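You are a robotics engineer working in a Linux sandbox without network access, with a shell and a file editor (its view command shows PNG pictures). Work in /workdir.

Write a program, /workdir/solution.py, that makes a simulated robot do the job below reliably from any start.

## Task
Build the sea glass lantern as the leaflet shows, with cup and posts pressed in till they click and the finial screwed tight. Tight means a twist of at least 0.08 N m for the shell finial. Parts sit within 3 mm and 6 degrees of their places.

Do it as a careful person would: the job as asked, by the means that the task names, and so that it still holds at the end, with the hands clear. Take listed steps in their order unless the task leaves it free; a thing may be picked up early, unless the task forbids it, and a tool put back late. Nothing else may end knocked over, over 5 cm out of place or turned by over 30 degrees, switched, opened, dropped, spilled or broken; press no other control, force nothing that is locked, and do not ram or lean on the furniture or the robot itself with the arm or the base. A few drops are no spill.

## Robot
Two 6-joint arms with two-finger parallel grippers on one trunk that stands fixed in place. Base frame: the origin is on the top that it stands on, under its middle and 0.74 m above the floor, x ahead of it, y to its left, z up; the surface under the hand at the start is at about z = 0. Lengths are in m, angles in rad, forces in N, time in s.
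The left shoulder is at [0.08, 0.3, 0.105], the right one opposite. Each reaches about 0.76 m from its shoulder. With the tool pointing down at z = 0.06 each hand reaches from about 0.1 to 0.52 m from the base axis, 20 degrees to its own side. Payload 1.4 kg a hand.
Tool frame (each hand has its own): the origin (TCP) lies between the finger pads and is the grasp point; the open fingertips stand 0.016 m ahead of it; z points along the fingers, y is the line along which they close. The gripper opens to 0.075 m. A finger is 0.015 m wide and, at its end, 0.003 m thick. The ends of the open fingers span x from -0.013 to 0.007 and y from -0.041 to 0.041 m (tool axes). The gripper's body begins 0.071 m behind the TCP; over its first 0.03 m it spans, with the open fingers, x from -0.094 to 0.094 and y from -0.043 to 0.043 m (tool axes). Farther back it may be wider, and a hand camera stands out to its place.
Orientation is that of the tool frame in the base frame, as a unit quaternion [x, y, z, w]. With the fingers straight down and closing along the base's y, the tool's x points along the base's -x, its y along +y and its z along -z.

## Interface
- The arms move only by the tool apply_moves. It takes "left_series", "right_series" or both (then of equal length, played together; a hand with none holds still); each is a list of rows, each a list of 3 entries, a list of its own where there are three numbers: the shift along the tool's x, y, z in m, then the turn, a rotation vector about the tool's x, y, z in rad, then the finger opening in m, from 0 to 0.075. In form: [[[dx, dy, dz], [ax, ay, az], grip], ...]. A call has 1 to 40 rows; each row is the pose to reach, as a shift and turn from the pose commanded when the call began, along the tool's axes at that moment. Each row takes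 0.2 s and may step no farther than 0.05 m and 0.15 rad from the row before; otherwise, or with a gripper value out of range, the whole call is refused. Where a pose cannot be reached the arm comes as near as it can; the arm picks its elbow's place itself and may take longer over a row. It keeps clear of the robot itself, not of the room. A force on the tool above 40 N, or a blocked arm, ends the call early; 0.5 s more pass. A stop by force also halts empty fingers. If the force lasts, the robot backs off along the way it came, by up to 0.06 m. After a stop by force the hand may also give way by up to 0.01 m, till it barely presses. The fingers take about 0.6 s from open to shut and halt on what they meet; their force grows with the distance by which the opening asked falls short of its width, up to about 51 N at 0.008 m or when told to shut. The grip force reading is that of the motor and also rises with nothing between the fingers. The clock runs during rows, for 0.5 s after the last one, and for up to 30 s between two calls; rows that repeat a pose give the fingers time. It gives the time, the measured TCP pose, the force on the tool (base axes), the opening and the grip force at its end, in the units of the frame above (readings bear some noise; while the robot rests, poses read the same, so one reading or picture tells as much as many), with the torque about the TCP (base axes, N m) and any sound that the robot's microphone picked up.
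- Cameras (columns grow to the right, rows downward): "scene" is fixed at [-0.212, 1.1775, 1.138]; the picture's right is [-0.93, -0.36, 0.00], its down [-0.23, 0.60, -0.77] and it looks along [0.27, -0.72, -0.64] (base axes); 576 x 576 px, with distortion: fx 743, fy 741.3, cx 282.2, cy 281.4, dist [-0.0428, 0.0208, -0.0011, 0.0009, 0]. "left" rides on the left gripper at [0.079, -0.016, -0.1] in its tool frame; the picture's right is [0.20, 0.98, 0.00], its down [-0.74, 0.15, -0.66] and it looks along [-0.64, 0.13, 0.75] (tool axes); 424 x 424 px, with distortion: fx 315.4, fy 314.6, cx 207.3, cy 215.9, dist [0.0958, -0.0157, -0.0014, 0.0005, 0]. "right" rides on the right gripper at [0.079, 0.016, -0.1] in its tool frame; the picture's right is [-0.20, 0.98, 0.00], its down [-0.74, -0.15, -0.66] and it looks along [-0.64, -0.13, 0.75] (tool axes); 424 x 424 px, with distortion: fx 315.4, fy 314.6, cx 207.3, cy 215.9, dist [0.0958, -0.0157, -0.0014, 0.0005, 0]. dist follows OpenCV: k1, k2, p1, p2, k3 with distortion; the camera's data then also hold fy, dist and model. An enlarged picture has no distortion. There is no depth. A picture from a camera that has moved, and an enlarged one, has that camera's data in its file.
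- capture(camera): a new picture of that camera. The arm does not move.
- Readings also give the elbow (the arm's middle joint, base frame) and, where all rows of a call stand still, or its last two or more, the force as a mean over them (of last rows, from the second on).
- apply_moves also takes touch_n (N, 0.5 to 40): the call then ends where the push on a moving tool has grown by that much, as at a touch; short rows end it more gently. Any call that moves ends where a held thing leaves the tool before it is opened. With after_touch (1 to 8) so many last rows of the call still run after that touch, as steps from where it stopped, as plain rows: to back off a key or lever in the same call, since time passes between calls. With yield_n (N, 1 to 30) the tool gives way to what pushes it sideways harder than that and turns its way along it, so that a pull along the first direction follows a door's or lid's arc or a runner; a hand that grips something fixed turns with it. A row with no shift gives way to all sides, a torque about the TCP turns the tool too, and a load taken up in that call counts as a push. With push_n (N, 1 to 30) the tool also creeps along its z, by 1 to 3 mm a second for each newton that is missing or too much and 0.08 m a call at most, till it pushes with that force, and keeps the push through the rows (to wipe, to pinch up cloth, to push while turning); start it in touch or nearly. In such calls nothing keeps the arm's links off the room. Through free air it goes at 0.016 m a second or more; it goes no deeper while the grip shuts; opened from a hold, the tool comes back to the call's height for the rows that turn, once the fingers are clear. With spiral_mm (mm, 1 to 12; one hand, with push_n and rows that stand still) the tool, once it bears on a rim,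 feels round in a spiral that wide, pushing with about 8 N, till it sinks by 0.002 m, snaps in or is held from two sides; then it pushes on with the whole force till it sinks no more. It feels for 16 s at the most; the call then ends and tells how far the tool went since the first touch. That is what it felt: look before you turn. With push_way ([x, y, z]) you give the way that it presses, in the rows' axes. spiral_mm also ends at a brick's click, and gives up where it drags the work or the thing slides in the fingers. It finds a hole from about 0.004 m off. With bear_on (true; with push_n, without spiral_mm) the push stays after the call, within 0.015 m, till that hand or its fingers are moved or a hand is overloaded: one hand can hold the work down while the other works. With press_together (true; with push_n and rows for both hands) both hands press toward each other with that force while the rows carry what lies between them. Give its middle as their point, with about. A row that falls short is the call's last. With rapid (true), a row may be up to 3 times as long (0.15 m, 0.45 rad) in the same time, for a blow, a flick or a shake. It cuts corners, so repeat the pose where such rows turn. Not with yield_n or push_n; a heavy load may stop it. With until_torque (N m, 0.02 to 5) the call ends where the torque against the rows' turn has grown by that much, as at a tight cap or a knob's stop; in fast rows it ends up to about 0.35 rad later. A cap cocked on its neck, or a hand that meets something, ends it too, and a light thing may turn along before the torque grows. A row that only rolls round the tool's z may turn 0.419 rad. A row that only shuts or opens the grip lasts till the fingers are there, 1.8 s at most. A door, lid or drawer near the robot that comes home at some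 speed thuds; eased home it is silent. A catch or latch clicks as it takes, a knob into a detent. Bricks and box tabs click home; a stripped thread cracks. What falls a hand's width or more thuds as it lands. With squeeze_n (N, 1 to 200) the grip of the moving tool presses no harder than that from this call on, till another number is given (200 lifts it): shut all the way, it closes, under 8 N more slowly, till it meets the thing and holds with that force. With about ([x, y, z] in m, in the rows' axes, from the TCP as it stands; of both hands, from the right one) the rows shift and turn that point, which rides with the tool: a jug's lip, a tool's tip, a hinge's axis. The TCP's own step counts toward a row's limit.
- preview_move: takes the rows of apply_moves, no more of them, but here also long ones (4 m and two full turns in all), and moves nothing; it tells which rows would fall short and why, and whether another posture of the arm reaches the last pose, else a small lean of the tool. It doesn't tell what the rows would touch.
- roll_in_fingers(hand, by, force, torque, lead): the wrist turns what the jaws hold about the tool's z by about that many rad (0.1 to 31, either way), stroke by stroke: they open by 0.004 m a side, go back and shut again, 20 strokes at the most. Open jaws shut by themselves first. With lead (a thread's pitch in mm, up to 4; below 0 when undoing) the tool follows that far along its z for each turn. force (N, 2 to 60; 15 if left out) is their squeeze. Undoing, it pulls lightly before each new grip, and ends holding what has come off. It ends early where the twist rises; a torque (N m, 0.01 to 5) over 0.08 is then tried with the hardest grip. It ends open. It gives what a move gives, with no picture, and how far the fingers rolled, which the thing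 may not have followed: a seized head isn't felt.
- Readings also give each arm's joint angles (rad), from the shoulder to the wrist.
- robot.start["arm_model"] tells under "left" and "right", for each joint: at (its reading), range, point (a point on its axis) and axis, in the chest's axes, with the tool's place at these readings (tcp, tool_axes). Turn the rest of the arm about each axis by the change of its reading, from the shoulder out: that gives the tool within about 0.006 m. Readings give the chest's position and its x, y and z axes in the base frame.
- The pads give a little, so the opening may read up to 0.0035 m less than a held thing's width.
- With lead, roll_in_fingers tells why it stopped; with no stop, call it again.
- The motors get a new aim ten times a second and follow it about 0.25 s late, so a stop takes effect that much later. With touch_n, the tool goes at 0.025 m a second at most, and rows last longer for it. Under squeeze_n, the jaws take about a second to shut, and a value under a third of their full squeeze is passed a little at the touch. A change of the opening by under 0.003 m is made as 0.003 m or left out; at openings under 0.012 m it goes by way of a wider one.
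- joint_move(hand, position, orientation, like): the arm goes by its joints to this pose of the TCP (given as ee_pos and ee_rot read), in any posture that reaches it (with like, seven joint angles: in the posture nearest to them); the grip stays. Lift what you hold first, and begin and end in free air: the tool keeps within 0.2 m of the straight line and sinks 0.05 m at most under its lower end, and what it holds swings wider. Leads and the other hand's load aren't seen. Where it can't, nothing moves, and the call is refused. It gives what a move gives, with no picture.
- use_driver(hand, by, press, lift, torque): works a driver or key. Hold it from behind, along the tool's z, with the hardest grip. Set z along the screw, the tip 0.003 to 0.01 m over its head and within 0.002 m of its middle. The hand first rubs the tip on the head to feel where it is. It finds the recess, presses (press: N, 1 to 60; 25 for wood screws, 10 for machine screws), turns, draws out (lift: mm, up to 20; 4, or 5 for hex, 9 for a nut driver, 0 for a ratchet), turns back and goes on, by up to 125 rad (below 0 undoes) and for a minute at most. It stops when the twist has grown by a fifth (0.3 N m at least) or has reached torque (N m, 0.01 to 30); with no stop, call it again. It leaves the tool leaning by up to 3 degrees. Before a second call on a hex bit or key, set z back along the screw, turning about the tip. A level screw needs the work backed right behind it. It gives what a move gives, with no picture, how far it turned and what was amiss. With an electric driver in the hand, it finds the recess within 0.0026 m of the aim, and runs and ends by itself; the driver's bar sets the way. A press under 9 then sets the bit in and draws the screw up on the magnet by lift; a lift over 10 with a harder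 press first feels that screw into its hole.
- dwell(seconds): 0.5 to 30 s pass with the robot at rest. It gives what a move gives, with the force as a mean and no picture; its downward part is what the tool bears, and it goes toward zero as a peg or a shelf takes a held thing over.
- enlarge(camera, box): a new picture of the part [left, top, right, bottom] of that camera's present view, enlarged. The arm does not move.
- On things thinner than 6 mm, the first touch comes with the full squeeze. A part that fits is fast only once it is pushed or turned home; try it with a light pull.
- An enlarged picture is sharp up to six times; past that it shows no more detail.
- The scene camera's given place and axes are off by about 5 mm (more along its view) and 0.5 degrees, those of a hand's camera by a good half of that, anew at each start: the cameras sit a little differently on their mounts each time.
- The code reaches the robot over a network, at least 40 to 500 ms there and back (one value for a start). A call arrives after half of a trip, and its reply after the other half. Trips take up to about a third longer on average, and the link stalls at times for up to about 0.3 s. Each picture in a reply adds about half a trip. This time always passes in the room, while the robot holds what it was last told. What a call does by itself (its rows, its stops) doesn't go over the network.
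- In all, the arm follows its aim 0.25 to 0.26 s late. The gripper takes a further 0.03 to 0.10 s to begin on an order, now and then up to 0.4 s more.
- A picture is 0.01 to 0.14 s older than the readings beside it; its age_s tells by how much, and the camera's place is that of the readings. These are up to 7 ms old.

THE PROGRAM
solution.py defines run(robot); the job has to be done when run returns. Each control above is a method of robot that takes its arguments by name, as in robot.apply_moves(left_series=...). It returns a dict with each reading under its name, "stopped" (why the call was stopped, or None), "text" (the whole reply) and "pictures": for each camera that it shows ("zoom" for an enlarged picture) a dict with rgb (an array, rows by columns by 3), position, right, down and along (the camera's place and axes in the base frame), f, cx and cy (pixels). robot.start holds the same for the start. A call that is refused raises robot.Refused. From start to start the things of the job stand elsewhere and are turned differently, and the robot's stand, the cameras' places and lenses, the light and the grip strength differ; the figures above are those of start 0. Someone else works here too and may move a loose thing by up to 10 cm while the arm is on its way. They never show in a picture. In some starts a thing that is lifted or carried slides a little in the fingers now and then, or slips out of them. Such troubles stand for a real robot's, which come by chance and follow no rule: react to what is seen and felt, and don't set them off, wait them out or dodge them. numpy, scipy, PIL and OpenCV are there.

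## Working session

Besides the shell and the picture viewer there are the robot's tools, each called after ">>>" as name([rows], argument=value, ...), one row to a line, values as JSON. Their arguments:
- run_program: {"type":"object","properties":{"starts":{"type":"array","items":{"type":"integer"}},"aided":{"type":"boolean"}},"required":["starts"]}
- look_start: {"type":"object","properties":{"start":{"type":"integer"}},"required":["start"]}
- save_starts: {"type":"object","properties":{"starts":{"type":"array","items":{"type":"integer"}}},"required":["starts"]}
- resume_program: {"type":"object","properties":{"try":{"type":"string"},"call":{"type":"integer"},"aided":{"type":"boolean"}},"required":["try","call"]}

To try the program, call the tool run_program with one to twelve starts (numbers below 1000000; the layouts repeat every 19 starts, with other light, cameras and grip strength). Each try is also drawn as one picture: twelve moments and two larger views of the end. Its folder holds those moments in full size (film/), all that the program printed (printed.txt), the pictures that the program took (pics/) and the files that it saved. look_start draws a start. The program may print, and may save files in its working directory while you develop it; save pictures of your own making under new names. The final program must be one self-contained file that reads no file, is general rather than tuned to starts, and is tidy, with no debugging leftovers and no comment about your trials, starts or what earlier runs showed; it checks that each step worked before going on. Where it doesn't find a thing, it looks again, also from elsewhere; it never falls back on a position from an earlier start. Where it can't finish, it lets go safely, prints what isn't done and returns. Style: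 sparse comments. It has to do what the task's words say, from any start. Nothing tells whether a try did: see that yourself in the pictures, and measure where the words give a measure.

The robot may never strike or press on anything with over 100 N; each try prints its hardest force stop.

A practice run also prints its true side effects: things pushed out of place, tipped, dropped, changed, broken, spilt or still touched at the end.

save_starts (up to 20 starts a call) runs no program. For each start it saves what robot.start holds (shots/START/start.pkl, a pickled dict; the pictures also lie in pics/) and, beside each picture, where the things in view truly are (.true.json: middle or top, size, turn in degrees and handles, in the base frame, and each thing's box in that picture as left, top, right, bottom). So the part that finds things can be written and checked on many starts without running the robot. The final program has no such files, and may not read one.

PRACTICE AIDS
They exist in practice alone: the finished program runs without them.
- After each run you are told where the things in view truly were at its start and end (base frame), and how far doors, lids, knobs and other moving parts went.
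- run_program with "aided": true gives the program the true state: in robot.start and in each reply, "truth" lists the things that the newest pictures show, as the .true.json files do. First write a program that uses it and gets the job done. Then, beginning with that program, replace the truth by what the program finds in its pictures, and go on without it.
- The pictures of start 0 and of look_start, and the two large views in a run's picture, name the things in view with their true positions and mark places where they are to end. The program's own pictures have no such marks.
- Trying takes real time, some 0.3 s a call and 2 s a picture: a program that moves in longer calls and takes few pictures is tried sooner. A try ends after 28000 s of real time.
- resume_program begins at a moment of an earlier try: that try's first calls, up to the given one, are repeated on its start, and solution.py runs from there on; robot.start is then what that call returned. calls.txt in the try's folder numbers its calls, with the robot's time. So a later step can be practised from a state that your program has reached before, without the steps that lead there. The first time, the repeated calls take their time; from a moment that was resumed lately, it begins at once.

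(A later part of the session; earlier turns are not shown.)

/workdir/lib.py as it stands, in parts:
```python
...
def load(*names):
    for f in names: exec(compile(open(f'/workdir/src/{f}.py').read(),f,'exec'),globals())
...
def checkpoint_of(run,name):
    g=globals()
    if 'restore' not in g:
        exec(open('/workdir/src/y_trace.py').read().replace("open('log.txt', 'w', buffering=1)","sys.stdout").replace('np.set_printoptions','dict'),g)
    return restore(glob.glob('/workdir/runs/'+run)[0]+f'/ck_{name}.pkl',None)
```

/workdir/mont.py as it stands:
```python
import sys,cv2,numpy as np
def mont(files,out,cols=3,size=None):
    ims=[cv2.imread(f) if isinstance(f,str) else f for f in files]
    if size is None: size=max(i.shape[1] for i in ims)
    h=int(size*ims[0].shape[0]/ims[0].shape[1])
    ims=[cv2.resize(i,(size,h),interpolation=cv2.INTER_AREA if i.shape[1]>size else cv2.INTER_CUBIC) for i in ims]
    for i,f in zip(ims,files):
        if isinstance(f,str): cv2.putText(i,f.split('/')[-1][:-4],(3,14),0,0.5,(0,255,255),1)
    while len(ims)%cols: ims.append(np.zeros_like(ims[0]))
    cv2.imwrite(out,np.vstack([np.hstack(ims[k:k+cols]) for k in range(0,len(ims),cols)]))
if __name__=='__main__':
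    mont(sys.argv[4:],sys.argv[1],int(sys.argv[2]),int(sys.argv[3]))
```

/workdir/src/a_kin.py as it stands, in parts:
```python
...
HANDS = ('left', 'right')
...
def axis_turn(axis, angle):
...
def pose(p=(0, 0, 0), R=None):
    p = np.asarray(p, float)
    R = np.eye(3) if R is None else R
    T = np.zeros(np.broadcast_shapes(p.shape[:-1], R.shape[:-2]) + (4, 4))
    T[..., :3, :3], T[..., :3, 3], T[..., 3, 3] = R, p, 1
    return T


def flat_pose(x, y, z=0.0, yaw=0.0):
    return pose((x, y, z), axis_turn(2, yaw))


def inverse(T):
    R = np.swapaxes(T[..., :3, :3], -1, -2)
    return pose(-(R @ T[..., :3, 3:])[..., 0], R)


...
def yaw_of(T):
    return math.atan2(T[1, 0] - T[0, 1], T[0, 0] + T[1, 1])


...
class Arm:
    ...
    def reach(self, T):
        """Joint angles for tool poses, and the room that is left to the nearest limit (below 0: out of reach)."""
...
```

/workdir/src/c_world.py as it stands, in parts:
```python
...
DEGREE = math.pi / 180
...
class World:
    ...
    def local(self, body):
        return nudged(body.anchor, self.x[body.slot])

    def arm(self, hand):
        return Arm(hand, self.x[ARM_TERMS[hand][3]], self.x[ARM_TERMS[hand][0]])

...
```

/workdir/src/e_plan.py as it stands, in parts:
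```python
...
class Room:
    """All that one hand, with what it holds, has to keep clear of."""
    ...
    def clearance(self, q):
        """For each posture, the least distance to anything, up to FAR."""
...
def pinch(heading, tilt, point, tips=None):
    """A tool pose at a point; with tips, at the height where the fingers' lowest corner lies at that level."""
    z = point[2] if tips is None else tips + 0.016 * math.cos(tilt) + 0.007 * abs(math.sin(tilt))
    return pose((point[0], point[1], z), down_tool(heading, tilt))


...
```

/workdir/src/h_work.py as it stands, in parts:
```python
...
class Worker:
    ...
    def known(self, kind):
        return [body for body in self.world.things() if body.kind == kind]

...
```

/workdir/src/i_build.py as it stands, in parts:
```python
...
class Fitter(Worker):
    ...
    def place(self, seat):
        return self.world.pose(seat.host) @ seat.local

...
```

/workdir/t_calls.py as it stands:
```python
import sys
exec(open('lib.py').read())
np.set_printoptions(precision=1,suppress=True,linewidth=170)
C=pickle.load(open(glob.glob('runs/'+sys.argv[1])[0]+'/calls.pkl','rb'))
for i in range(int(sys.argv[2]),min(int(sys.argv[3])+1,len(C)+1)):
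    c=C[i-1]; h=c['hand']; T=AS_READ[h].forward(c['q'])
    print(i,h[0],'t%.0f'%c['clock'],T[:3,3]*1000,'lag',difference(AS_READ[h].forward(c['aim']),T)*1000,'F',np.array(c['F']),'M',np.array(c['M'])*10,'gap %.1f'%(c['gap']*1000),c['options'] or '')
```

>>> run_program(starts=[0,1,2,3,6,7,9,12], aided=true)

```text
start 0: the program ran to its end; ended at 700 s after 390 calls; force stops 0; side effects: ln finial is still touched; picture: runs/013_start0/film.png
truly, at the start (base frame, m): lantern base middle [0.213, 0.05, 0.017], turned 94.0 degrees; sea glass pane middle [0.327, -0.299, 0.057], turned -26.0 degrees; sea glass pane middle [0.292, -0.371, 0.057], turned -26.0 degrees; sea glass pane middle [0.31, -0.335, 0.057], turned -26.0 degrees; sea glass pane middle [0.275, -0.407, 0.057], turned -26.0 degrees; votive candle middle [0.386, 0.297, 0.025], turned 121.0 degrees; top frame middle [0.193, 0.246, 0.006], turned 1.0 degrees; lantern roof middle [0.216, -0.125, 0.03], turned -54.0 degrees; corner post middle [0.413, 0.197, 0.07], turned -90.0 degrees; corner post middle [0.413, 0.147, 0.07], turned -90.0 degrees; corner post middle [0.413, 0.097, 0.07], turned -90.0 degrees; corner post middle [0.413, 0.047, 0.07], turned -90.0 degrees; candle cup middle [0.445, -0.032, 0.012], turned 79.0 degrees; shell finial middle [0.441, -0.13, 0.014], turned 75.0 degrees; pane block middle [0.301, -0.353, 0.013], turned -116.0 degrees; post block middle [0.413, 0.122, 0.014], turned -90.0 degrees
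truly, at the end (base frame, m): lantern base middle [0.218, 0.045, 0.017], turned 109.0 degrees; sea glass pane middle [0.202, 0.09, 0.075], turned 19.0 degrees; top frame middle [0.218, 0.045, 0.132], turned -71.0 degrees; lantern roof middle [0.219, 0.045, 0.16], turned -71.0 degrees; corner post middle [0.157, 0.075, 0.074], turned -161.0 degrees; corner post middle [0.248, 0.106, 0.074], turned -161.0 degrees; shell finial middle [0.218, 0.044, 0.224], turned -56.0 degrees; post block middle [0.413, 0.122, 0.014], turned -90.0 degrees; lantern leaflet middle [0.619, -0.09, 0.133], turned -90.0 degrees; thumb nut middle [0.545, 0.51, 0.008], turned 90.0 degrees; wick bar middle [0.48, 0.58, 0.007], turned -90.0 degrees

start 1: the program ran to its end; ended at 692 s after 467 calls; force stops 0; side effects: ln finial is still touched; picture: runs/013_start1/film.png
truly, at the start (base frame, m): lantern base middle [0.331, -0.098, 0.017], turned -101.0 degrees; sea glass pane middle [0.449, -0.323, 0.057], turned 1.0 degrees; sea glass pane middle [0.451, -0.403, 0.057], turned 1.0 degrees; sea glass pane middle [0.45, -0.363, 0.057], turned 1.0 degrees; sea glass pane middle [0.452, -0.443, 0.057], turned 1.0 degrees; votive candle middle [0.317, 0.035, 0.025], turned -177.0 degrees; top frame middle [0.294, 0.229, 0.006], turned 45.0 degrees; lantern roof middle [0.322, -0.347, 0.03], turned 0.0 degrees; corner post middle [0.461, 0.186, 0.07], turned -100.0 degrees; corner post middle [0.453, 0.137, 0.07], turned -100.0 degrees; corner post middle [0.444, 0.088, 0.07], turned -100.0 degrees; corner post middle [0.435, 0.039, 0.07], turned -100.0 degrees; candle cup middle [0.152, 0.011, 0.012], turned 44.0 degrees; shell finial middle [0.315, -0.475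, 0.014], turned 107.0 degrees; post block middle [0.448, 0.112, 0.014], turned -100.0 degrees; pane block middle [0.451, -0.383, 0.013], turned -89.0 degrees
truly, at the end (base frame, m): lantern base middle [0.331, -0.098, 0.017], turned -101.0 degrees; sea glass pane middle [0.283, -0.09, 0.075], turned 79.0 degrees; sea glass pane middle [0.323, -0.146, 0.075], turned -11.0 degrees; sea glass pane middle [0.378, -0.107, 0.075], turned 79.0 degrees; sea glass pane middle [0.34, -0.051, 0.075], turned -10.0 degrees; top frame middle [0.331, -0.098, 0.132], turned 79.0 degrees; lantern roof middle [0.331, -0.098, 0.16], turned 79.0 degrees; corner post middle [0.293, -0.042, 0.074], turned -100.0 degrees; corner post middle [0.275, -0.137, 0.074], turned 170.0 degrees; corner post middle [0.387, -0.06, 0.074], turned -101.0 degrees; corner post middle [0.369, -0.154, 0.074], turned -11.0 degrees; shell finial middle [0.331, -0.1, 0.223], turned -176.0 degrees; lantern leaflet middle [0.619, -0.09, 0.133], turned -90.0 degrees; post block middle [0.448, 0.112, 0.014], turned -100.0 degrees; pane block middle [0.45, -0.382, 0.013], turned -89.0 degrees

start 2: the program ran to its end; ended at 670 s after 404 calls; force stops 0; side effects: ln finial is still touched; picture: runs/013_start2/film.png
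truly, at the start (base frame, m): lantern base middle [0.203, -0.104, 0.017], turned 6.0 degrees; sea glass pane middle [0.421, -0.287, 0.057], turned 13.0 degrees; sea glass pane middle [0.439, -0.365, 0.057], turned 13.0 degrees; sea glass pane middle [0.43, -0.326, 0.057], turned 13.0 degrees; sea glass pane middle [0.448, -0.404, 0.057], turned 13.0 degrees; votive candle middle [0.24, 0.032, 0.025], turned -134.0 degrees; top frame middle [0.201, 0.213, 0.006], turned 83.0 degrees; lantern roof middle [0.183, -0.277, 0.03], turned -173.0 degrees; corner post middle [0.377, 0.188, 0.07], turned -100.0 degrees; corner post middle [0.369, 0.139, 0.07], turned -100.0 degrees; corner post middle [0.36, 0.09, 0.07], turned -100.0 degrees; corner post middle [0.352, 0.04, 0.07], turned -100.0 degrees; candle cup middle [0.408, -0.159, 0.012], turned 162.0 degrees; shell finial middle [0.317, -0.3, 0.014], turned -106.0 degrees; pane block middle [0.435, -0.345, 0.013], turned -77.0 degrees; post block middle [0.364, 0.114, 0.014], turned -100.0 degrees
truly, at the end (base frame, m): lantern base middle [0.203, -0.104, 0.017], turned 6.0 degrees; sea glass pane middle [0.209, -0.151, 0.075], turned 6.0 degrees; sea glass pane middle [0.156, -0.108, 0.075], turned 95.0 degrees; sea glass pane middle [0.199, -0.056, 0.075], turned 6.0 degrees; sea glass pane middle [0.251, -0.099, 0.075], turned 95.0 degrees; top frame middle [0.203, -0.103, 0.132], turned 5.0 degrees; lantern roof middle [0.204, -0.103, 0.16], turned 95.0 degrees; corner post middle [0.151, -0.061, 0.074], turned -174.0 degrees; corner post middle [0.247, -0.051, 0.074], turned -174.0 degrees; corner post middle [0.16, -0.156, 0.074], turned -174.0 degrees; corner post middle [0.256, -0.147, 0.074], turned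 -174.0 degrees; shell finial middle [0.205, -0.105, 0.227], turned -100.0 degrees; post block middle [0.364, 0.114, 0.014], turned -100.0 degrees; pane block middle [0.434, -0.345, 0.013], turned -77.0 degrees; lantern leaflet middle [0.619, -0.09, 0.133], turned -90.0 degrees; thumb nut middle [0.545, 0.51, 0.008], turned 90.0 degrees

start 3: the program ran to its end; ended at 544 s after 280 calls; force stops 0; side effects: none; picture: runs/013_start3/film.png
truly, at the start (base frame, m): lantern base middle [0.184, -0.022, 0.017], turned -82.0 degrees; sea glass pane middle [0.425, -0.232, 0.057], turned -9.0 degrees; sea glass pane middle [0.412, -0.311, 0.057], turned -9.0 degrees; sea glass pane middle [0.419, -0.271, 0.057], turned -9.0 degrees; sea glass pane middle [0.406, -0.35, 0.057], turned -9.0 degrees; votive candle middle [0.16, 0.22, 0.025], turned 99.0 degrees; top frame middle [0.219, 0.346, 0.006], turned 151.0 degrees; lantern roof middle [0.402, -0.033, 0.03], turned 85.0 degrees; corner post middle [0.456, 0.254, 0.07], turned -109.0 degrees; corner post middle [0.44, 0.206, 0.07], turned -109.0 degrees; corner post middle [0.424, 0.159, 0.07], turned -109.0 degrees; corner post middle [0.408, 0.111, 0.07], turned -109.0 degrees; candle cup middle [0.292, 0.125, 0.012], turned -119.0 degrees; shell finial middle [0.292, -0.211, 0.014], turned -61.0 degrees; pane block middle [0.416, -0.291, 0.013], turned -99.0 degrees; post block middle [0.432, 0.182, 0.014], turned -109.0 degrees
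truly, at the end (base frame, m): lantern base middle [0.184, -0.022, 0.017], turned -82.0 degrees; sea glass pane middle [0.137, -0.028, 0.075], turned 98.0 degrees; sea glass pane middle [0.191, -0.069, 0.075], turned 8.0 degrees; sea glass pane middle [0.232, -0.015, 0.075], turned 98.0 degrees; sea glass pane middle [0.406, -0.35, 0.057], turned -9.0 degrees; votive candle middle [0.184, -0.022, 0.062], turned 24.0 degrees; top frame middle [0.219, 0.346, 0.006], turned 151.0 degrees; lantern roof middle [0.402, -0.033, 0.03], turned 85.0 degrees; corner post middle [0.143, -0.076, 0.074], turned -172.0 degrees; corner post middle [0.13, 0.019, 0.074], turned -172.0 degrees; corner post middle [0.238, -0.063, 0.074], turned -172.0 degrees; corner post middle [0.225, 0.032, 0.074], turned -172.0 degrees; candle cup middle [0.184, -0.022, 0.038], turned -128.0 degrees; shell finial middle [0.292, -0.211, 0.014], turned -61.0 degrees; post block middle [0.432, 0.183, 0.014], turned -109.0 degrees; pane block middle [0.416, -0.291, 0.013], turned -99.0 degrees
FAILED no arm can take the pane to its place

start 6: the program ran to its end; ended at 147 s after 56 calls; force stops 0; side effects: none; picture: runs/013_start6/film.png
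truly, at the start (base frame, m): lantern base middle [0.297, 0.06, 0.017], turned 152.0 degrees; sea glass pane middle [0.447, -0.183, 0.057], turned -22.0 degrees; sea glass pane middle [0.417, -0.259, 0.057], turned -22.0 degrees; sea glass pane middle [0.432, -0.221, 0.057], turned -22.0 degrees; sea glass pane middle [0.402, -0.295, 0.057], turned -22.0 degrees; votive candle middle [0.19, 0.216, 0.025], turned 116.0 degrees; top frame middle [0.21, 0.405, 0.006], turned 66.0 degrees; lantern roof middle [0.209, -0.153, 0.03], turned -172.0 degrees; corner post middle [0.415, 0.38, 0.07], turned -117.0 degrees; corner post middle [0.393, 0.335, 0.07], turned -117.0 degrees; corner post middle [0.37, 0.291, 0.07], turned -117.0 degrees; corner post middle [0.348, 0.246, 0.07], turned -117.0 degrees; candle cup middle [0.467, -0.041, 0.012], turned 111.0 degrees; shell finial middle [0.565, -0.286, 0.014], turned -55.0 degrees; pane block middle [0.425, -0.239, 0.013], turned -112.0 degrees; post block middle [0.381, 0.313, 0.014], turned -117.0 degrees
truly, at the end (base frame, m): lantern base middle [0.289, 0.041, 0.017], turned 112.0 degrees; sea glass pane middle [0.447, -0.183, 0.057], turned -22.0 degrees; sea glass pane middle [0.417, -0.259, 0.057], turned -22.0 degrees; sea glass pane middle [0.432, -0.221, 0.057], turned -22.0 degrees; sea glass pane middle [0.402, -0.295, 0.057], turned -22.0 degrees; votive candle middle [0.19, 0.216, 0.025], turned 116.0 degrees; top frame middle [0.21, 0.405, 0.006], turned 66.0 degrees; lantern roof middle [0.209, -0.153, 0.03], turned -172.0 degrees; corner post middle [0.415, 0.38, 0.07], turned -117.0 degrees; corner post middle [0.393, 0.335, 0.07], turned -117.0 degrees; corner post middle [0.37, 0.291, 0.07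], turned -117.0 degrees; corner post middle [0.348, 0.246, 0.07], turned -117.0 degrees; candle cup middle [0.426, -0.01, 0.012], turned 118.0 degrees; shell finial middle [0.565, -0.286, 0.014], turned -55.0 degrees; lantern leaflet middle [0.619, 0.01, 0.133], turned -90.0 degrees; pane block middle [0.425, -0.239, 0.013], turned -112.0 degrees
FAILED the cup was not where it should be

start 7: the program ran to its end; ended at 410 s after 233 calls; force stops 0; side effects: none; picture: runs/013_start7/film.png
truly, at the start (base frame, m): lantern base middle [0.158, -0.079, 0.017], turned -10.0 degrees; sea glass pane middle [0.366, -0.308, 0.057], turned 6.0 degrees; sea glass pane middle [0.374, -0.388, 0.057], turned 6.0 degrees; sea glass pane middle [0.37, -0.348, 0.057], turned 6.0 degrees; sea glass pane middle [0.378, -0.428, 0.057], turned 6.0 degrees; votive candle middle [0.509, 0.174, 0.025], turned -62.0 degrees; top frame middle [0.187, 0.149, 0.006], turned -48.0 degrees; lantern roof middle [0.23, -0.299, 0.03], turned 10.0 degrees; corner post middle [0.393, 0.286, 0.07], turned -100.0 degrees; corner post middle [0.384, 0.237, 0.07], turned -100.0 degrees; corner post middle [0.376, 0.188, 0.07], turned -100.0 degrees; corner post middle [0.368, 0.138, 0.07], turned -100.0 degrees; candle cup middle [0.424, 0.023, 0.012], turned 92.0 degrees; shell finial middle [0.356, -0.176, 0.014], turned -21.0 degrees; pane block middle [0.372, -0.368, 0.013], turned -84.0 degrees; post block middle [0.38, 0.212, 0.014], turned -100.0 degrees
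truly, at the end (base frame, m): lantern base middle [0.189, -0.078, 0.017], turned 6.0 degrees; sea glass pane middle [0.194, -0.126, 0.075], turned 6.0 degrees; sea glass pane middle [0.374, -0.388, 0.057], turned 6.0 degrees; sea glass pane middle [0.37, -0.348, 0.057], turned 6.0 degrees; sea glass pane middle [0.378, -0.428, 0.057], turned 6.0 degrees; votive candle middle [0.188, -0.077, 0.062], turned -69.0 degrees; top frame middle [0.187, 0.149, 0.006], turned -48.0 degrees; lantern roof middle [0.23, -0.299, 0.03], turned 10.0 degrees; corner post middle [0.136, -0.035, 0.074], turned -174.0 degrees; corner post middle [0.231, -0.025, 0.074], turned -174.0 degrees; corner post middle [0.146, -0.13, 0.074], turned -173.0 degrees; corner post middle [0.242, -0.12, 0.074], turned -173.0 degrees; candle cup middle [0.189, -0.078, 0.038], turned 66.0 degrees; shell finial middle [0.356, -0.176, 0.014], turned -21.0 degrees; post block middle [0.38, 0.212, 0.014], turned -99.0 degrees; pane block middle [0.372, -0.368, 0.013], turned -84.0 degrees
FAILED no arm can take the pane to its place

start 9: the program ran to its end; ended at 136 s after 53 calls; force stops 0; side effects: none; picture: runs/013_start9/film.png
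truly, at the start (base frame, m): lantern base middle [0.284, -0.199, 0.017], turned 84.0 degrees; sea glass pane middle [0.36, -0.345, 0.057], turned 0.0 degrees; sea glass pane middle [0.36, -0.425, 0.057], turned 0.0 degrees; sea glass pane middle [0.36, -0.385, 0.057], turned 0.0 degrees; sea glass pane middle [0.361, -0.465, 0.057], turned 0.0 degrees; top frame middle [0.228, 0.206, 0.006], turned 30.0 degrees; lantern roof middle [0.206, -0.368, 0.03], turned 113.0 degrees; corner post middle [0.424, 0.238, 0.07], turned -106.0 degrees; corner post middle [0.41, 0.19, 0.07], turned -106.0 degrees; corner post middle [0.396, 0.142, 0.07], turned -106.0 degrees; corner post middle [0.382, 0.094, 0.07], turned -106.0 degrees; candle cup middle [0.27, -0.016, 0.012], turned 174.0 degrees; shell finial middle [0.603, -0.475, 0.014], turned -172.0 degrees; post block middle [0.403, 0.166, 0.014], turned -106.0 degrees; pane block middle [0.36, -0.405, 0.013], turned -90.0 degrees; thumb nut middle [0.545, 0.51, 0.008], turned 90.0 degrees
truly, at the end (base frame, m): lantern base middle [0.285, -0.164, 0.017], turned 88.0 degrees; sea glass pane middle [0.36, -0.345, 0.057], turned 0.0 degrees; sea glass pane middle [0.36, -0.425, 0.057], turned 0.0 degrees; sea glass pane middle [0.36, -0.385, 0.057], turned 0.0 degrees; sea glass pane middle [0.361, -0.465, 0.057], turned 0.0 degrees; votive candle middle [0.386, -0.028, 0.025], turned 43.0 degrees; top frame middle [0.228, 0.206, 0.006], turned 30.0 degrees; lantern roof middle [0.206, -0.368, 0.03], turned 113.0 degrees; corner post middle [0.424, 0.238, 0.07], turned -106.0 degrees; corner post middle [0.41, 0.19, 0.07], turned -106.0 degrees; corner post middle [0.396, 0.142, 0.07], turned -106.0 degrees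; corner post middle [0.382, 0.094, 0.07], turned -106.0 degrees; candle cup middle [0.269, -0.016, 0.012], turned 169.0 degrees; shell finial middle [0.603, -0.475, 0.014], turned -172.0 degrees; post block middle [0.403, 0.166, 0.014], turned -106.0 degrees; lantern leaflet middle [0.611, -0.075, 0.133], turned -90.0 degrees
FAILED the cup was not where it should be

start 12: the program ran to its end; ended at 120 s after 46 calls; force stops 0; side effects: none; picture: runs/013_start12/film.png
truly, at the start (base frame, m): lantern base middle [0.381, -0.127, 0.017], turned 169.0 degrees; sea glass pane middle [0.448, -0.296, 0.057], turned -17.0 degrees; sea glass pane middle [0.425, -0.373, 0.057], turned -17.0 degrees; sea glass pane middle [0.436, -0.335, 0.057], turned -17.0 degrees; sea glass pane middle [0.414, -0.411, 0.057], turned -17.0 degrees; votive candle middle [0.546, 0.243, 0.025], turned -154.0 degrees; top frame middle [0.261, 0.264, 0.006], turned -137.0 degrees; lantern roof middle [0.192, -0.197, 0.03], turned 81.0 degrees; corner post middle [0.404, 0.284, 0.07], turned -92.0 degrees; corner post middle [0.403, 0.234, 0.07], turned -92.0 degrees; corner post middle [0.401, 0.184, 0.07], turned -92.0 degrees; corner post middle [0.399, 0.134, 0.07], turned -92.0 degrees; candle cup middle [0.203, -0.01, 0.012], turned -116.0 degrees; shell finial middle [0.296, -0.374, 0.014], turned 127.0 degrees; pane block middle [0.431, -0.354, 0.013], turned -107.0 degrees; post block middle [0.402, 0.209, 0.014], turned -92.0 degrees
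truly, at the end (base frame, m): lantern base middle [0.352, -0.062, 0.017], turned 178.0 degrees; sea glass pane middle [0.448, -0.296, 0.057], turned -17.0 degrees; sea glass pane middle [0.425, -0.373, 0.057], turned -17.0 degrees; sea glass pane middle [0.436, -0.335, 0.057], turned -17.0 degrees; sea glass pane middle [0.414, -0.411, 0.057], turned -17.0 degrees; votive candle middle [0.546, 0.243, 0.025], turned -154.0 degrees; top frame middle [0.261, 0.264, 0.006], turned -137.0 degrees; lantern roof middle [0.192, -0.197, 0.03], turned 81.0 degrees; corner post middle [0.404, 0.284, 0.07], turned -92.0 degrees; corner post middle [0.403, 0.234, 0.07], turned -92.0 degrees; corner post middle [0.401, 0.184, 0.07], turned -92.0 degrees; corner post middle [0.399, 0.134, 0.07], turned -92.0 degrees; candle cup middle [0.211, 0.066, 0.012], turned -116.0 degrees; shell finial middle [0.296, -0.374, 0.014], turned 127.0 degrees; post block middle [0.402, 0.209, 0.014], turned -92.0 degrees; lantern leaflet middle [0.619, -0.09, 0.133], turned -90.0 degrees
FAILED the cup was not where it should be
```

```bash
cd /workdir && for s in 6 9 12; do echo == $s; tail -n 14 runs/013_start$s/log.txt | cut -c1-220; done; for s in 3 7; do echo == $s; tail -n 5 runs/013_start$s/log.txt | cut -c1-220; done; grep -h "CHECKPOINT hover" runs/013_*/log.txt
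```

```text
== 6
  82 take base left tilt 0 [-0.92  0.42  1.7   1.03 -0.01  0.43]
  85    see 12 left base 0.99 n315 s1 OK
  87    see 13 left base 0.98 n355 s1 OK
  89    miss [-0.63 -0.29 -0.95 -1.09 -2.19 -4.51] gap 11.6 49.9
 101    see 14 left base 0.95 n421 s0 OK
 101 base missed by [10.79 -9.37 -0.    0.07 -0.13  6.34]
 103 take cup right tilt 10 [0.58 0.87 0.99 1.12 0.02 0.05]
 105    see 15 right cup 0.99 n293 s0 OK
 107    see 16 right cup 0.99 n340 s0 OK
 111    miss [ 0.68 -0.27  3.66 -0.14  5.42  2.57] gap 46.2 39.5
 113    hover [ 0.99  0.54  1.36  1.09 -0.   -0.09] tilt 10
 119    call 37 right CUT stopped in row 5 (right hand): the held thing left the tool; the commanded pose is now the measured one stopped in row 5 (right hand): the held thing left the tool; the commanded pose is now the
 119 FAILED the cup was not where it should be
 119 CHECKPOINT failed call 56
== 9
  82 base from [ 285.02 -198.06] by [ 0.   45.   -0.01  0.92  0.03 48.17]
  82 take base right tilt 0 [ 0.09  0.21  1.96  0.97  0.   -0.2 ]
  85    see 12 right base 0.96 n141 s0 OK
  87    see 13 right base 0.96 n116 s1 OK
  92    miss [-0.39 -0.32  0.54 -2.23  1.67  8.83] gap 11.5 53.4
 100    see 14 right base 1.00 n142 s0 OK
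 100 base missed by [ -0.03 -10.71   0.01  -0.03  -0.07  20.27]
 101 take cup right tilt 0 [0.93 0.55 1.55 1.05 0.01 0.01]
 104    see 15 right cup 0.98 n283 s0 OK
 105    see 16 right cup 0.98 n357 s0 OK
 108    miss [-0.34  0.44 -1.86  0.58 -1.41  1.72] gap 46.2 35.5
 109    call 35 right CUT stopped in row 7 (right hand): the held thing left the tool; the commanded pose is now the measured one stopped in row 7 (right hand): the held thing left the tool; the commanded pose is now the
 109 FAILED the cup was not where it should be
 109 CHECKPOINT failed call 53
== 12
  70    see 11 right roof 0.97 n226 s1 OK
  70 calibrate right [ 0.01 -0.04  0.08  1.02  0.51  0.62]
  73 base from [ 381.47 -126.22] by [-50.    86.6   -0.     0.87   0.43 177.53]
  73 take base right tilt 0 [ 0.22  0.55  1.49  1.11 -0.   -0.42]
  76    see 12 right base 0.99 n131 s1 OK
  79    see 13 right base 0.96 n114 s1 OK
  84    miss [-0.05  0.    0.87 -1.27 -0.3  -1.19] gap 11.4 51.9
  95    see 14 right base 1.00 n140 s0 OK
  95 base missed by [ 21.67 -22.27   0.01  -0.16  -0.09 -15.15]
  96 take cup right tilt 0 [1.12 0.41 1.75 0.98 0.01 0.  ]
  99    see 15 right cup 0.04 n283 s20 NO
 100    again cup 0.10 n282 s14 False
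 100 FAILED the cup was not where it should be
 100 CHECKPOINT failed call 46
== 3
 521    see 66 scene base 0.95 n832 s2 OK
 521    verify [ 0.02  0.1   0.48 -0.38 -5.13  1.42]
 521    truth ([0.191, -0.069, 0.075], [0.026, 0.124], 8.0, 0) mine [191.05 -69.98  26.41]
 521 FAILED no arm can take the pane to its place
 521 CHECKPOINT failed call 280
== 7
 386    see 56 scene base 0.99 n281 s14 OK
 386    verify [  1.98   0.63   1.17  12.4  -22.15   3.61]
 386    truth ([0.194, -0.126, 0.075], [0.026, 0.124], 6.0, 0) mine [ 196.4  -125.77   27.13]
 386 FAILED no arm can take the pane to its place
 386 CHECKPOINT failed call 233
 689 CHECKPOINT hover call 390
 729 CHECKPOINT hover call 467
 671 CHECKPOINT hover call 404
```

```bash
cd /workdir && python3 t_calls.py 013_start6 33 38; python3 t_calls.py 013_start9 31 36; python3 - <<'E'
import pickle
for s in (6,9):
    C=pickle.load(open(f'/workdir/runs/013_start{s}/calls.pkl','rb'))
    print(C[-1]['text'][:1500]); print([t for t in C[-1]['truth'] or [] if 'cup' in t['name']])
E
cat runs/013_start6/printed.txt | tail -5; ls runs/013_start6 runs/013_start6/film
```

```text
33 r t136 [464.9 -33.5  21.2] lag [ -0.4   0.6   5.1   1.8 -14.5  11.4] F [ 5.5  3.4 -0.1] M [ 0.1  0.1 -0.3] gap 71.9 
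34 r t138 [464.8 -33.4  21.3] lag [ -0.3   0.5   5.    1.9 -14.2   8.9] F [3.5 1.6 0.9] M [ 0.1  0.1 -0.1] gap 46.2 {'squeeze_n': 40}
35 r t140 [466.2 -36.7  51.4] lag [ 2.2 -2.3 -1.6 -6.6  1.9 -3.7] F [-6.2 -3.3 -2.2] M [ 0.6 -0.3 -0.4] gap 46.2 
36 l t144 [241.7 301.5 257.6] lag [-2.8 -0.2  2.3 -4.3 -5.   7. ] F [ 1.3 -1.9 -1.9] M [ 0.2 -0.4 -0.1] gap 26.4 
37 r t146 [359.   33.2  96.1] lag [0. 0. 0. 0. 0. 0.] F [1.4 1.6 0.9] M [-0.1  0.2  0.4] gap 0.0 
31 r t128 [272.1 -18.8  87.5] lag [-2.7  3.5 -0.1 -3.   9.3 13.4] F [-3.  -3.9 -1.4] M [ 0.3 -0.8 -0.4] gap 72.2 
32 r t130 [270.5 -16.   55.1] lag [ -2.6   1.2  -7.  -11.2   8.1   1.6] F [-0.4  0.5  1.9] M [-0.4  0.4  0.4] gap 72.2 
33 r t132 [270.2 -14.9  23.7] lag [ -0.9  -0.6  -5.7 -11.6   0.6   1.8] F [0.4 0.  1.7] M [-0.1  0.4  0.4] gap 72.2 
34 r t134 [269.3 -15.1  21.2] lag [ 0.  -0.4 -3.2 -7.3  5.1 -1. ] F [2.9 1.1 1.6] M [0.2 0.5 0.4] gap 46.2 {'squeeze_n': 40}
35 r t136 [270.2 -16.6  47.6] lag [0. 0. 0. 0. 0. 0.] F [ 3.2  3.4 -0.1] M [-0.1  0.2  0. ] gap 12.4 
clock: 146.5
left_ee_pos: [0.2419, 0.3016, 0.2578]
left_ee_rot: [0.025, 0.946, 0.005, 0.323]
left_force: [0.5, -1.4, -0.5]
left_ft_torque: [-0.03, -0.01, 0.02]
left_finger_gap: 0.0264
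left_grasp_force: 0.0
left_joint angles: [-0.003, -0.607, 0.0, 1.766, 1.325, 1.562, -0.052]
left_elbow: [-0.0712, 0.2991, 0.322]
right_ee_pos: [0.359, 0.0332, 0.0961]
right_ee_rot: [-0.387, 0.911, 0.074, 0.125]
right_force: [1.4, 1.6, 0.9]
right_ft_torque: [-0.01, 0.02, 0.04]
right_finger_gap: 0.0
right_grasp_force: 5.5
right_joint angles: [0.826, 0.6, 0.0, 1.148, 1.103, 1.539, 0.026]
right_elbow: [0.1751, -0.1758, 0.3232]
right joints allow a turn about the tool's z of: [2.094, -2.094]
chest position: [0.0, -0.0001, 0.105]
chest axes: [[1.0, 0.0, 0.0], [0.0, 1.0, 0.0], [0.0, 0.0, 1.0]]
stopped in row 5 (right hand): the held thing left the tool; the commanded pose is now the measured one
[{'name': 'candle cup', 'centre': [0.426, -0.01, 0.012], 'size': [0.047, 0.047, 0.024], 'yaw': 118.0, 'tilt': 0, 'foot_top_z': [0.0, 0.024]}]
clock: 136.3
left_ee_pos: [0.2523, 0.3051, 0.2645]
left_ee_rot: [0.015, 0.937, 0.019, 0.349]
left_force: [-0.1, -0.5, 0.0]
left_ft_torque: [0.0, 0.01, -0.03]
left_finger_gap: 0.075
left_grasp_force: 0.1
left_joint angles: [0.007, -0.613, 0.0, 1.766, 1.274, 1.6, -0.037]
left_elbow: [-0.0722, 0.3009, 0.3209]
right_ee_pos: [0.2702, -0.0166, 0.0476]
right_ee_rot: [-0.469, 0.883, -0.002, -0.008]
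right_force: [3.2, 3.4, -0.1]
right_ft_torque: [-0.01, 0.02, 0.0]
right_finger_gap: 0.0124
right_grasp_force: 0.1
right_joint angles: [0.935, 0.525, 0.0, 1.47, 1.162, 1.567, -0.042]
right_elbow: [0.1499, -0.1772, 0.333]
right joints allow a turn about the tool's z of: [2.094, -2.094]
chest position: [0.0001, 0.0001, 0.1051]
chest axes: [[1.0, 0.0, 0.0], [0.0, 1.0, 0.0], [0.0, 0.0, 1.0]]
stopped in row 7 (right hand): the held thing left the tool; the commanded pose is now the measured one
[{'name': 'candle cup', 'centre': [0.269, -0.016, 0.012], 'size': [0.047, 0.047, 0.024], 'yaw': 169.0, 'tilt': 0, 'foot_top_z': [0.0, 0.024]}]
FAILED the cup was not where it should be
runs/013_start6:
calls.pkl
calls.txt
ck_failed.pkl
film
film.png
log.txt
pics
printed.txt
s000.jpg
s001.jpg
s002.jpg
s003.jpg
s004.jpg
s005.jpg
s006.jpg
s007.jpg
s008.jpg
s009.jpg
s010.jpg
s011.jpg
s012.jpg
s013.jpg
s014.jpg
s015.jpg
s016.jpg
solution.py

runs/013_start6/film:
00_0s.png
01_9s.png
02_26s.png
03_34s.png
04_47s.png
05_70s.png
06_83s.png
07_101s.png
08_117s.png
09_124s.png
10_138s.png
11_147s.png
```

View /workdir/runs/013_start1/film.png

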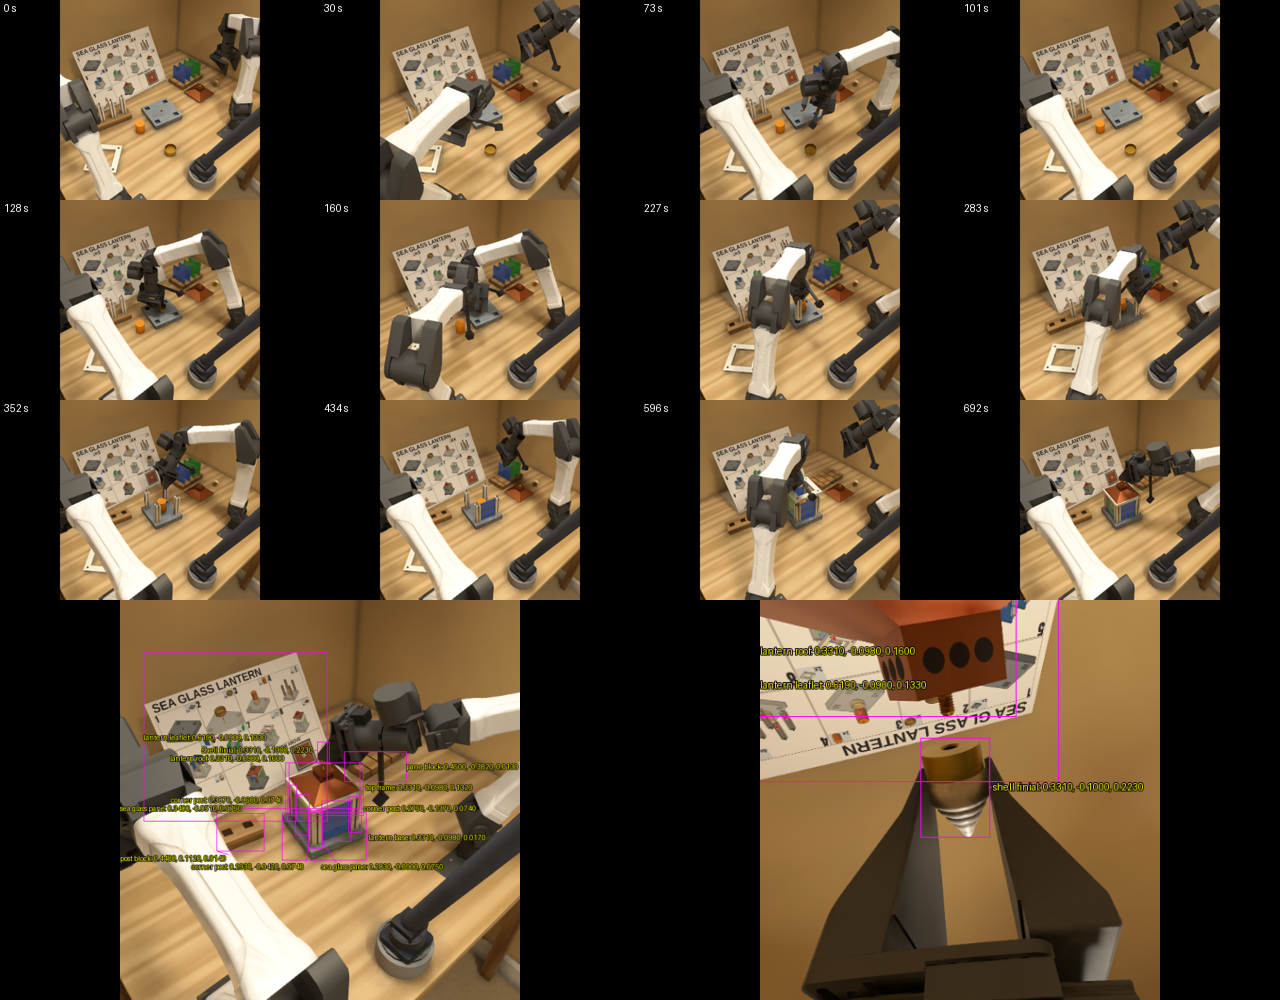

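```bash
cd /workdir
for s in 0 1 2; do echo == $s; grep -n "take finial\|relay" runs/013_start$s/log.txt; tail -n 16 runs/013_start$s/log.txt | cut -c1-200; ls runs/013_start$s/s*.jpg | tail -4; done
```

```text
== 0
358: 671 take finial right tilt 35 [0.3  0.4  1.82 0.58 0.51 0.92]
 663    down to 0.0 [-0.37  0.37  1.65 -2.49 -1.02 -2.3 ] [0.6, 0.3, 1.0]
 666    seated [-0.28  0.29  1.14 -2.52 -1.01 -1.56] [0.8, 0.3, 6.1]
 670    see 95 left base 0.98 n416 s1 OK
 671    see 96 scene base 0.97 n511 s12 OK
 671    verify [  0.05   0.79   0.83 -11.3   -3.62  -4.99]
 671    truth ([0.219, 0.045, 0.16], [0.13, 0.189], -71.0, 0) mine [217.73  45.9  131.03]
 671 CHECKPOINT roof call 380
 671 take finial right tilt 35 [0.3  0.4  1.82 0.58 0.51 0.92]
 674    see 97 right finial 0.92 n63 s1 OK
 676    see 98 right finial 0.92 n52 s1 OK
 678    miss [-0.76 -0.59 -1.16 -2.08 -0.13  0.78] gap 26.6 21.2
 680    hover [ 0.69  0.15  1.67  1.19  0.95 -1.74] tilt 54
 689    see 99 right base 0.94 n232 s19 OK
 689    see 99 right finial 0.74 n34 s6 OK
 689    sight right [True, True] [ -1.01  -0.6   26.43 -67.73 -27.52  -3.98] +-0.25
 689 CHECKPOINT hover call 390
runs/013_start0/s096.jpg
runs/013_start0/s097.jpg
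runs/013_start0/s098.jpg
runs/013_start0/s099.jpg
== 1
436: 696 relay finial [ 0.28 -0.36  0.01] [0.71 0.71 0.  ]
437: 696 take finial right tilt 25 [-0.52  0.    2.25  0.57 -0.3  -0.7 ]
443: 716 take finial right tilt 15 [ 0.08  0.23  2.07  1.05 -0.17  0.69]
 696 relay finial [ 0.28 -0.36  0.01] [0.71 0.71 0.  ]
 696 take finial right tilt 25 [-0.52  0.    2.25  0.57 -0.3  -0.7 ]
 700    see 114 right finial 0.96 n150 s2 OK
 701    see 115 right finial 0.98 n169 s0 OK
 705    miss [-0.62  0.49  0.01  0.73  1.99  3.9 ] gap 26.6 21.8
 711    see 116 right finial 0.99 n177 s0 OK
 716    see 117 right finial 0.93 n152 s3 OK
 716 take finial right tilt 15 [ 0.08  0.23  2.07  1.05 -0.17  0.69]
 717    see 118 right finial 0.92 n142 s1 OK
 719    see 119 right finial 0.94 n170 s2 OK
 722    miss [ 0.52  0.31  0.51 -3.39  3.96  2.69] gap 25.9 22.5
 724    hover [ 0.92 -0.61  2.36  0.14 -0.56 -0.18] tilt 75
 729    see 120 right base 0.96 n136 s1 OK
 729    see 120 right finial 0.79 n126 s6 OK
 729    sight right [True, True] [  4.27  -1.14  23.23   1.37 -51.05  -1.86] +-0.54
 729 CHECKPOINT hover call 467
runs/013_start1/s117.jpg
runs/013_start1/s118.jpg
runs/013_start1/s119.jpg
runs/013_start1/s120.jpg
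== 2
335: 583 relay roof [ 0.38 -0.14  0.  ] [0. 0. 1.]
369: 653 take finial right tilt 25 [ 0.35  0.38  1.98  1.06 -0.35  0.9 ]
 653    see 101 scene base 0.97 n1463 s5 OK
 653    verify [ 0.56  0.21  0.19 -1.79 -4.36 -2.36]
 653    truth ([0.204, -0.103, 0.16], [0.13, 0.189], 95.0, 0) mine [ 203.97 -102.76  130.73]
 653 CHECKPOINT roof call 392
 653 take finial right tilt 25 [ 0.35  0.38  1.98  1.06 -0.35  0.9 ]
 656    see 102 right finial 0.88 n120 s1 OK
 658    see 103 right finial 0.83 n143 s0 OK
 662    miss [-0.41 -0.62 -0.73  0.83  1.71 -1.72] gap 26.7 23.5
 664    hover [ 0.45 -0.72  2.21  0.76  0.83  0.53] tilt 65
 670    see 104 right base 0.93 n170 s1 OK
 670    see 104 right finial 0.96 n126 s1 OK
 670    sight right [True, True] [  1.43  -1.24  25.8   25.76 -12.27  -6.46] +-0.53
 671    see 105 scene base 0.97 n645 s11 OK
 671    see 105 scene finial 0.93 n73 s9 OK
 671    sight scene [True, True] [ 1.2  -1.3  25.75 23.85 -0.31 -5.01] +-0.14
 671 CHECKPOINT hover call 404
runs/013_start2/s102.jpg
runs/013_start2/s103.jpg
runs/013_start2/s104.jpg
runs/013_start2/s105.jpg
```

```bash
cd /workdir && python3 - <<'E'
import cv2
from mont import mont
fs=['runs/013_start0/s097.jpg','runs/013_start0/s098.jpg','runs/013_start0/s099.jpg','runs/013_start1/s115.jpg','runs/013_start1/s116.jpg','runs/013_start1/s120.jpg','runs/013_start2/s103.jpg','runs/013_start2/s104.jpg','runs/013_start2/s105.jpg']
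mont([cv2.imread(f) for f in fs],'pics/v.png',3,424)
E
```

```text
(no output)
```

View /workdir/pics/v.png

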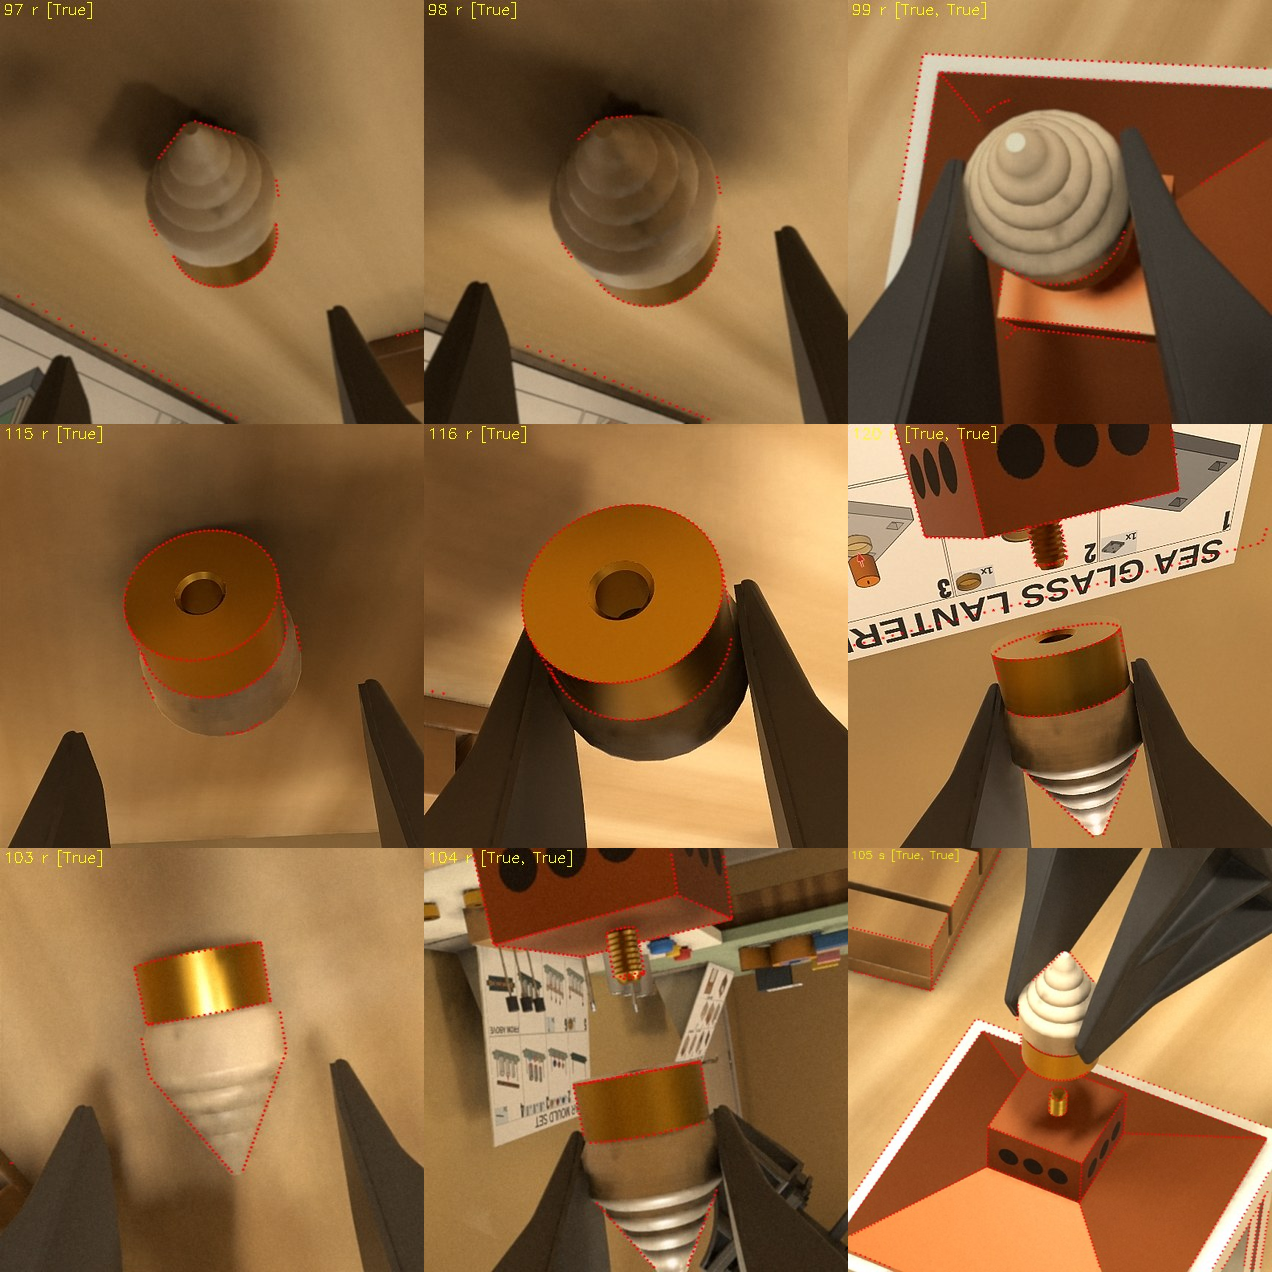

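```bash
cd /workdir && cat > t_st.py <<'E'
exec(open('lib.py').read())
np.set_printoptions(precision=2,suppress=True,linewidth=170)
for s in (0,1,2):
    k=checkpoint_of(f'013_start{s}','hover'); w=k.world; b=k.known('finial')[0]; seat=k.last; hand=b.parent
    a=np.arange(-180,181,5)*DEGREE
    def rng(tool,hand,gap):
        T=k.place(seat)@pose(R=axis_turn(2,a))@tool
        q,room=w.arm(hand).reach(T); cl=Room(w,hand,gap,[b],()).clearance(q)
        return ''.join('#' if r>0 and c>0.002 else 'o' if r>0 else '.' for r,c in zip(room,cl))
    print(s,k.place(seat)[:3,3]); print('held   ',rng(inverse(w.local(b)),hand,0.028))
    y=yaw_of(k.place(seat))
    for h in HANDS:
      for t in (15,20,25,30,40,50,60,75,90):
        print(h[0],'%3d  '%t,rng(pinch(-y,t*DEGREE,(0,0,0.017))@flat_pose(0,0,-0.008),h,0.04), rng(pinch(-y,t*DEGREE,(0,0,0.017))@flat_pose(0,0,-0.008,np.pi),h,0.04))
E
OMP_NUM_THREADS=1 python3 t_st.py
```

```text
0 [0.22 0.05 0.18]
held    ..........ooooo....................oooo..................................
l  15   ................##################....................................... ..............#....................#.....................................
l  20   ..............#######################.................................... .............###...................###...................................
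l  25   .............#########################................................... ............####..................####...................................
l  30   ............##########################................................... ............####..................#####..................................
l  40   ............###########################.................................. ...........######.................#####..................................
l  50   ............###########################.................................. ...........######................######..................................
l  60   ............##########################................................... ............#####.................#####..................................
l  75   .............o#############ooooo######................................... ............oooo..................oooo...................................
l  90   ...............ooooooooooooooooooooo..................................... .........................................................................
r  15   ..............................................#######.................... .......................................#.................................
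r  20   ........................................###################.............. .....................................###....................##...........
r  25   ......................................#######################............ ....................................####....................###..........
r  30   .....................................#########################........... ....................................####....................####.........
r  40   ....................................###########################.......... ...................................#####....................####.........
r  50   ....................................############################......... ...................................#####....................####.........
r  60   ....................................############################......... ...................................#####....................####.........
r  75   ....................................############ooooo##########.......... ....................................ooo......................ooo.........
r  90   ......................................ooooooooooooooooooooooo............ .........................................................................
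1 [ 0.33 -0.1   0.18]
held    ...........................##########################....................
l  15   ......................................................................... .........................................................................
l  20   ......................................................................... .........................................................................
l  25   ......................................................................... .........................................................................
l  30   ...................#############......................................... ..............#.....................#....................................
l  40   ..............######################..................................... ............###.....................##...................................
l  50   .............#########################................................... ............###.....................###..................................
l  60   ............###########################.................................. ...........###.......................###.................................
l  75   ...........###########oooo#############.................................. ...........oo.........................oo.................................
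l  90   .............oooooooooooooooooooooooooo.................................. .........................................................................
r  15   .................................######################.................. ...............................###....................###................
r  20   ...............................##########################................ ..............................####....................####...............
r  25   ...............................##########################................ ..............................####...................#####...............
r  30   ..............................############################............... .............................#####...................######..............
r  40   ..............................############################............... .............................######..................######..............
r  50   ..............................############################............... .............................######..................######..............
r  60   ..............................############################............... ..............................#####..................#####...............
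r  75   ...............................###########ooooo##########................ ..............................oooo....................oooo...............
r  90   .................................oooooooooooooooooooooo.................. .........................................................................
2 [ 0.2  -0.1   0.18]
held    ...................########################..............................
l  15   ......................................................................... .........................................................................
l  20   .................###########............................................. ...........#.....................#.......................................
l  25   .............###################......................................... ..........##.....................##......................................
l  30   ...........#######################....................................... .........###.....................###.....................................
l  40   .........##########################...................................... ........####.....................###.....................................
l  50   ........############################..................................... ........####.....................####....................................
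l  60   ........############################..................................... ........####.....................####....................................
l  75   ........ooo##############oooo#######..................................... ........ooo.......................ooo....................................
l  90   ..........ooooooooooooooooooooooooo...................................... .........................................................................
r  15   ......................................##################................. .........................................................................
r  20   ....................................######################............... .....................................#..................#................
r  25   ...................................########################.............. ....................................##.................###...............
r  30   ...................................########################.............. ...................................####................####..............
r  40   ..................................##########################............. ...................................#####..............#####..............
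r  50   ...................................########################.............. ...................................#####..............#####..............
r  60   ...................................########################.............. ...................................oo###..............#####..............
r  75   ....................................#####ooooooooo########............... ....................................oooo..............oooo...............
r  90   .......................................ooooooooooooooooo................. .........................................................................
```

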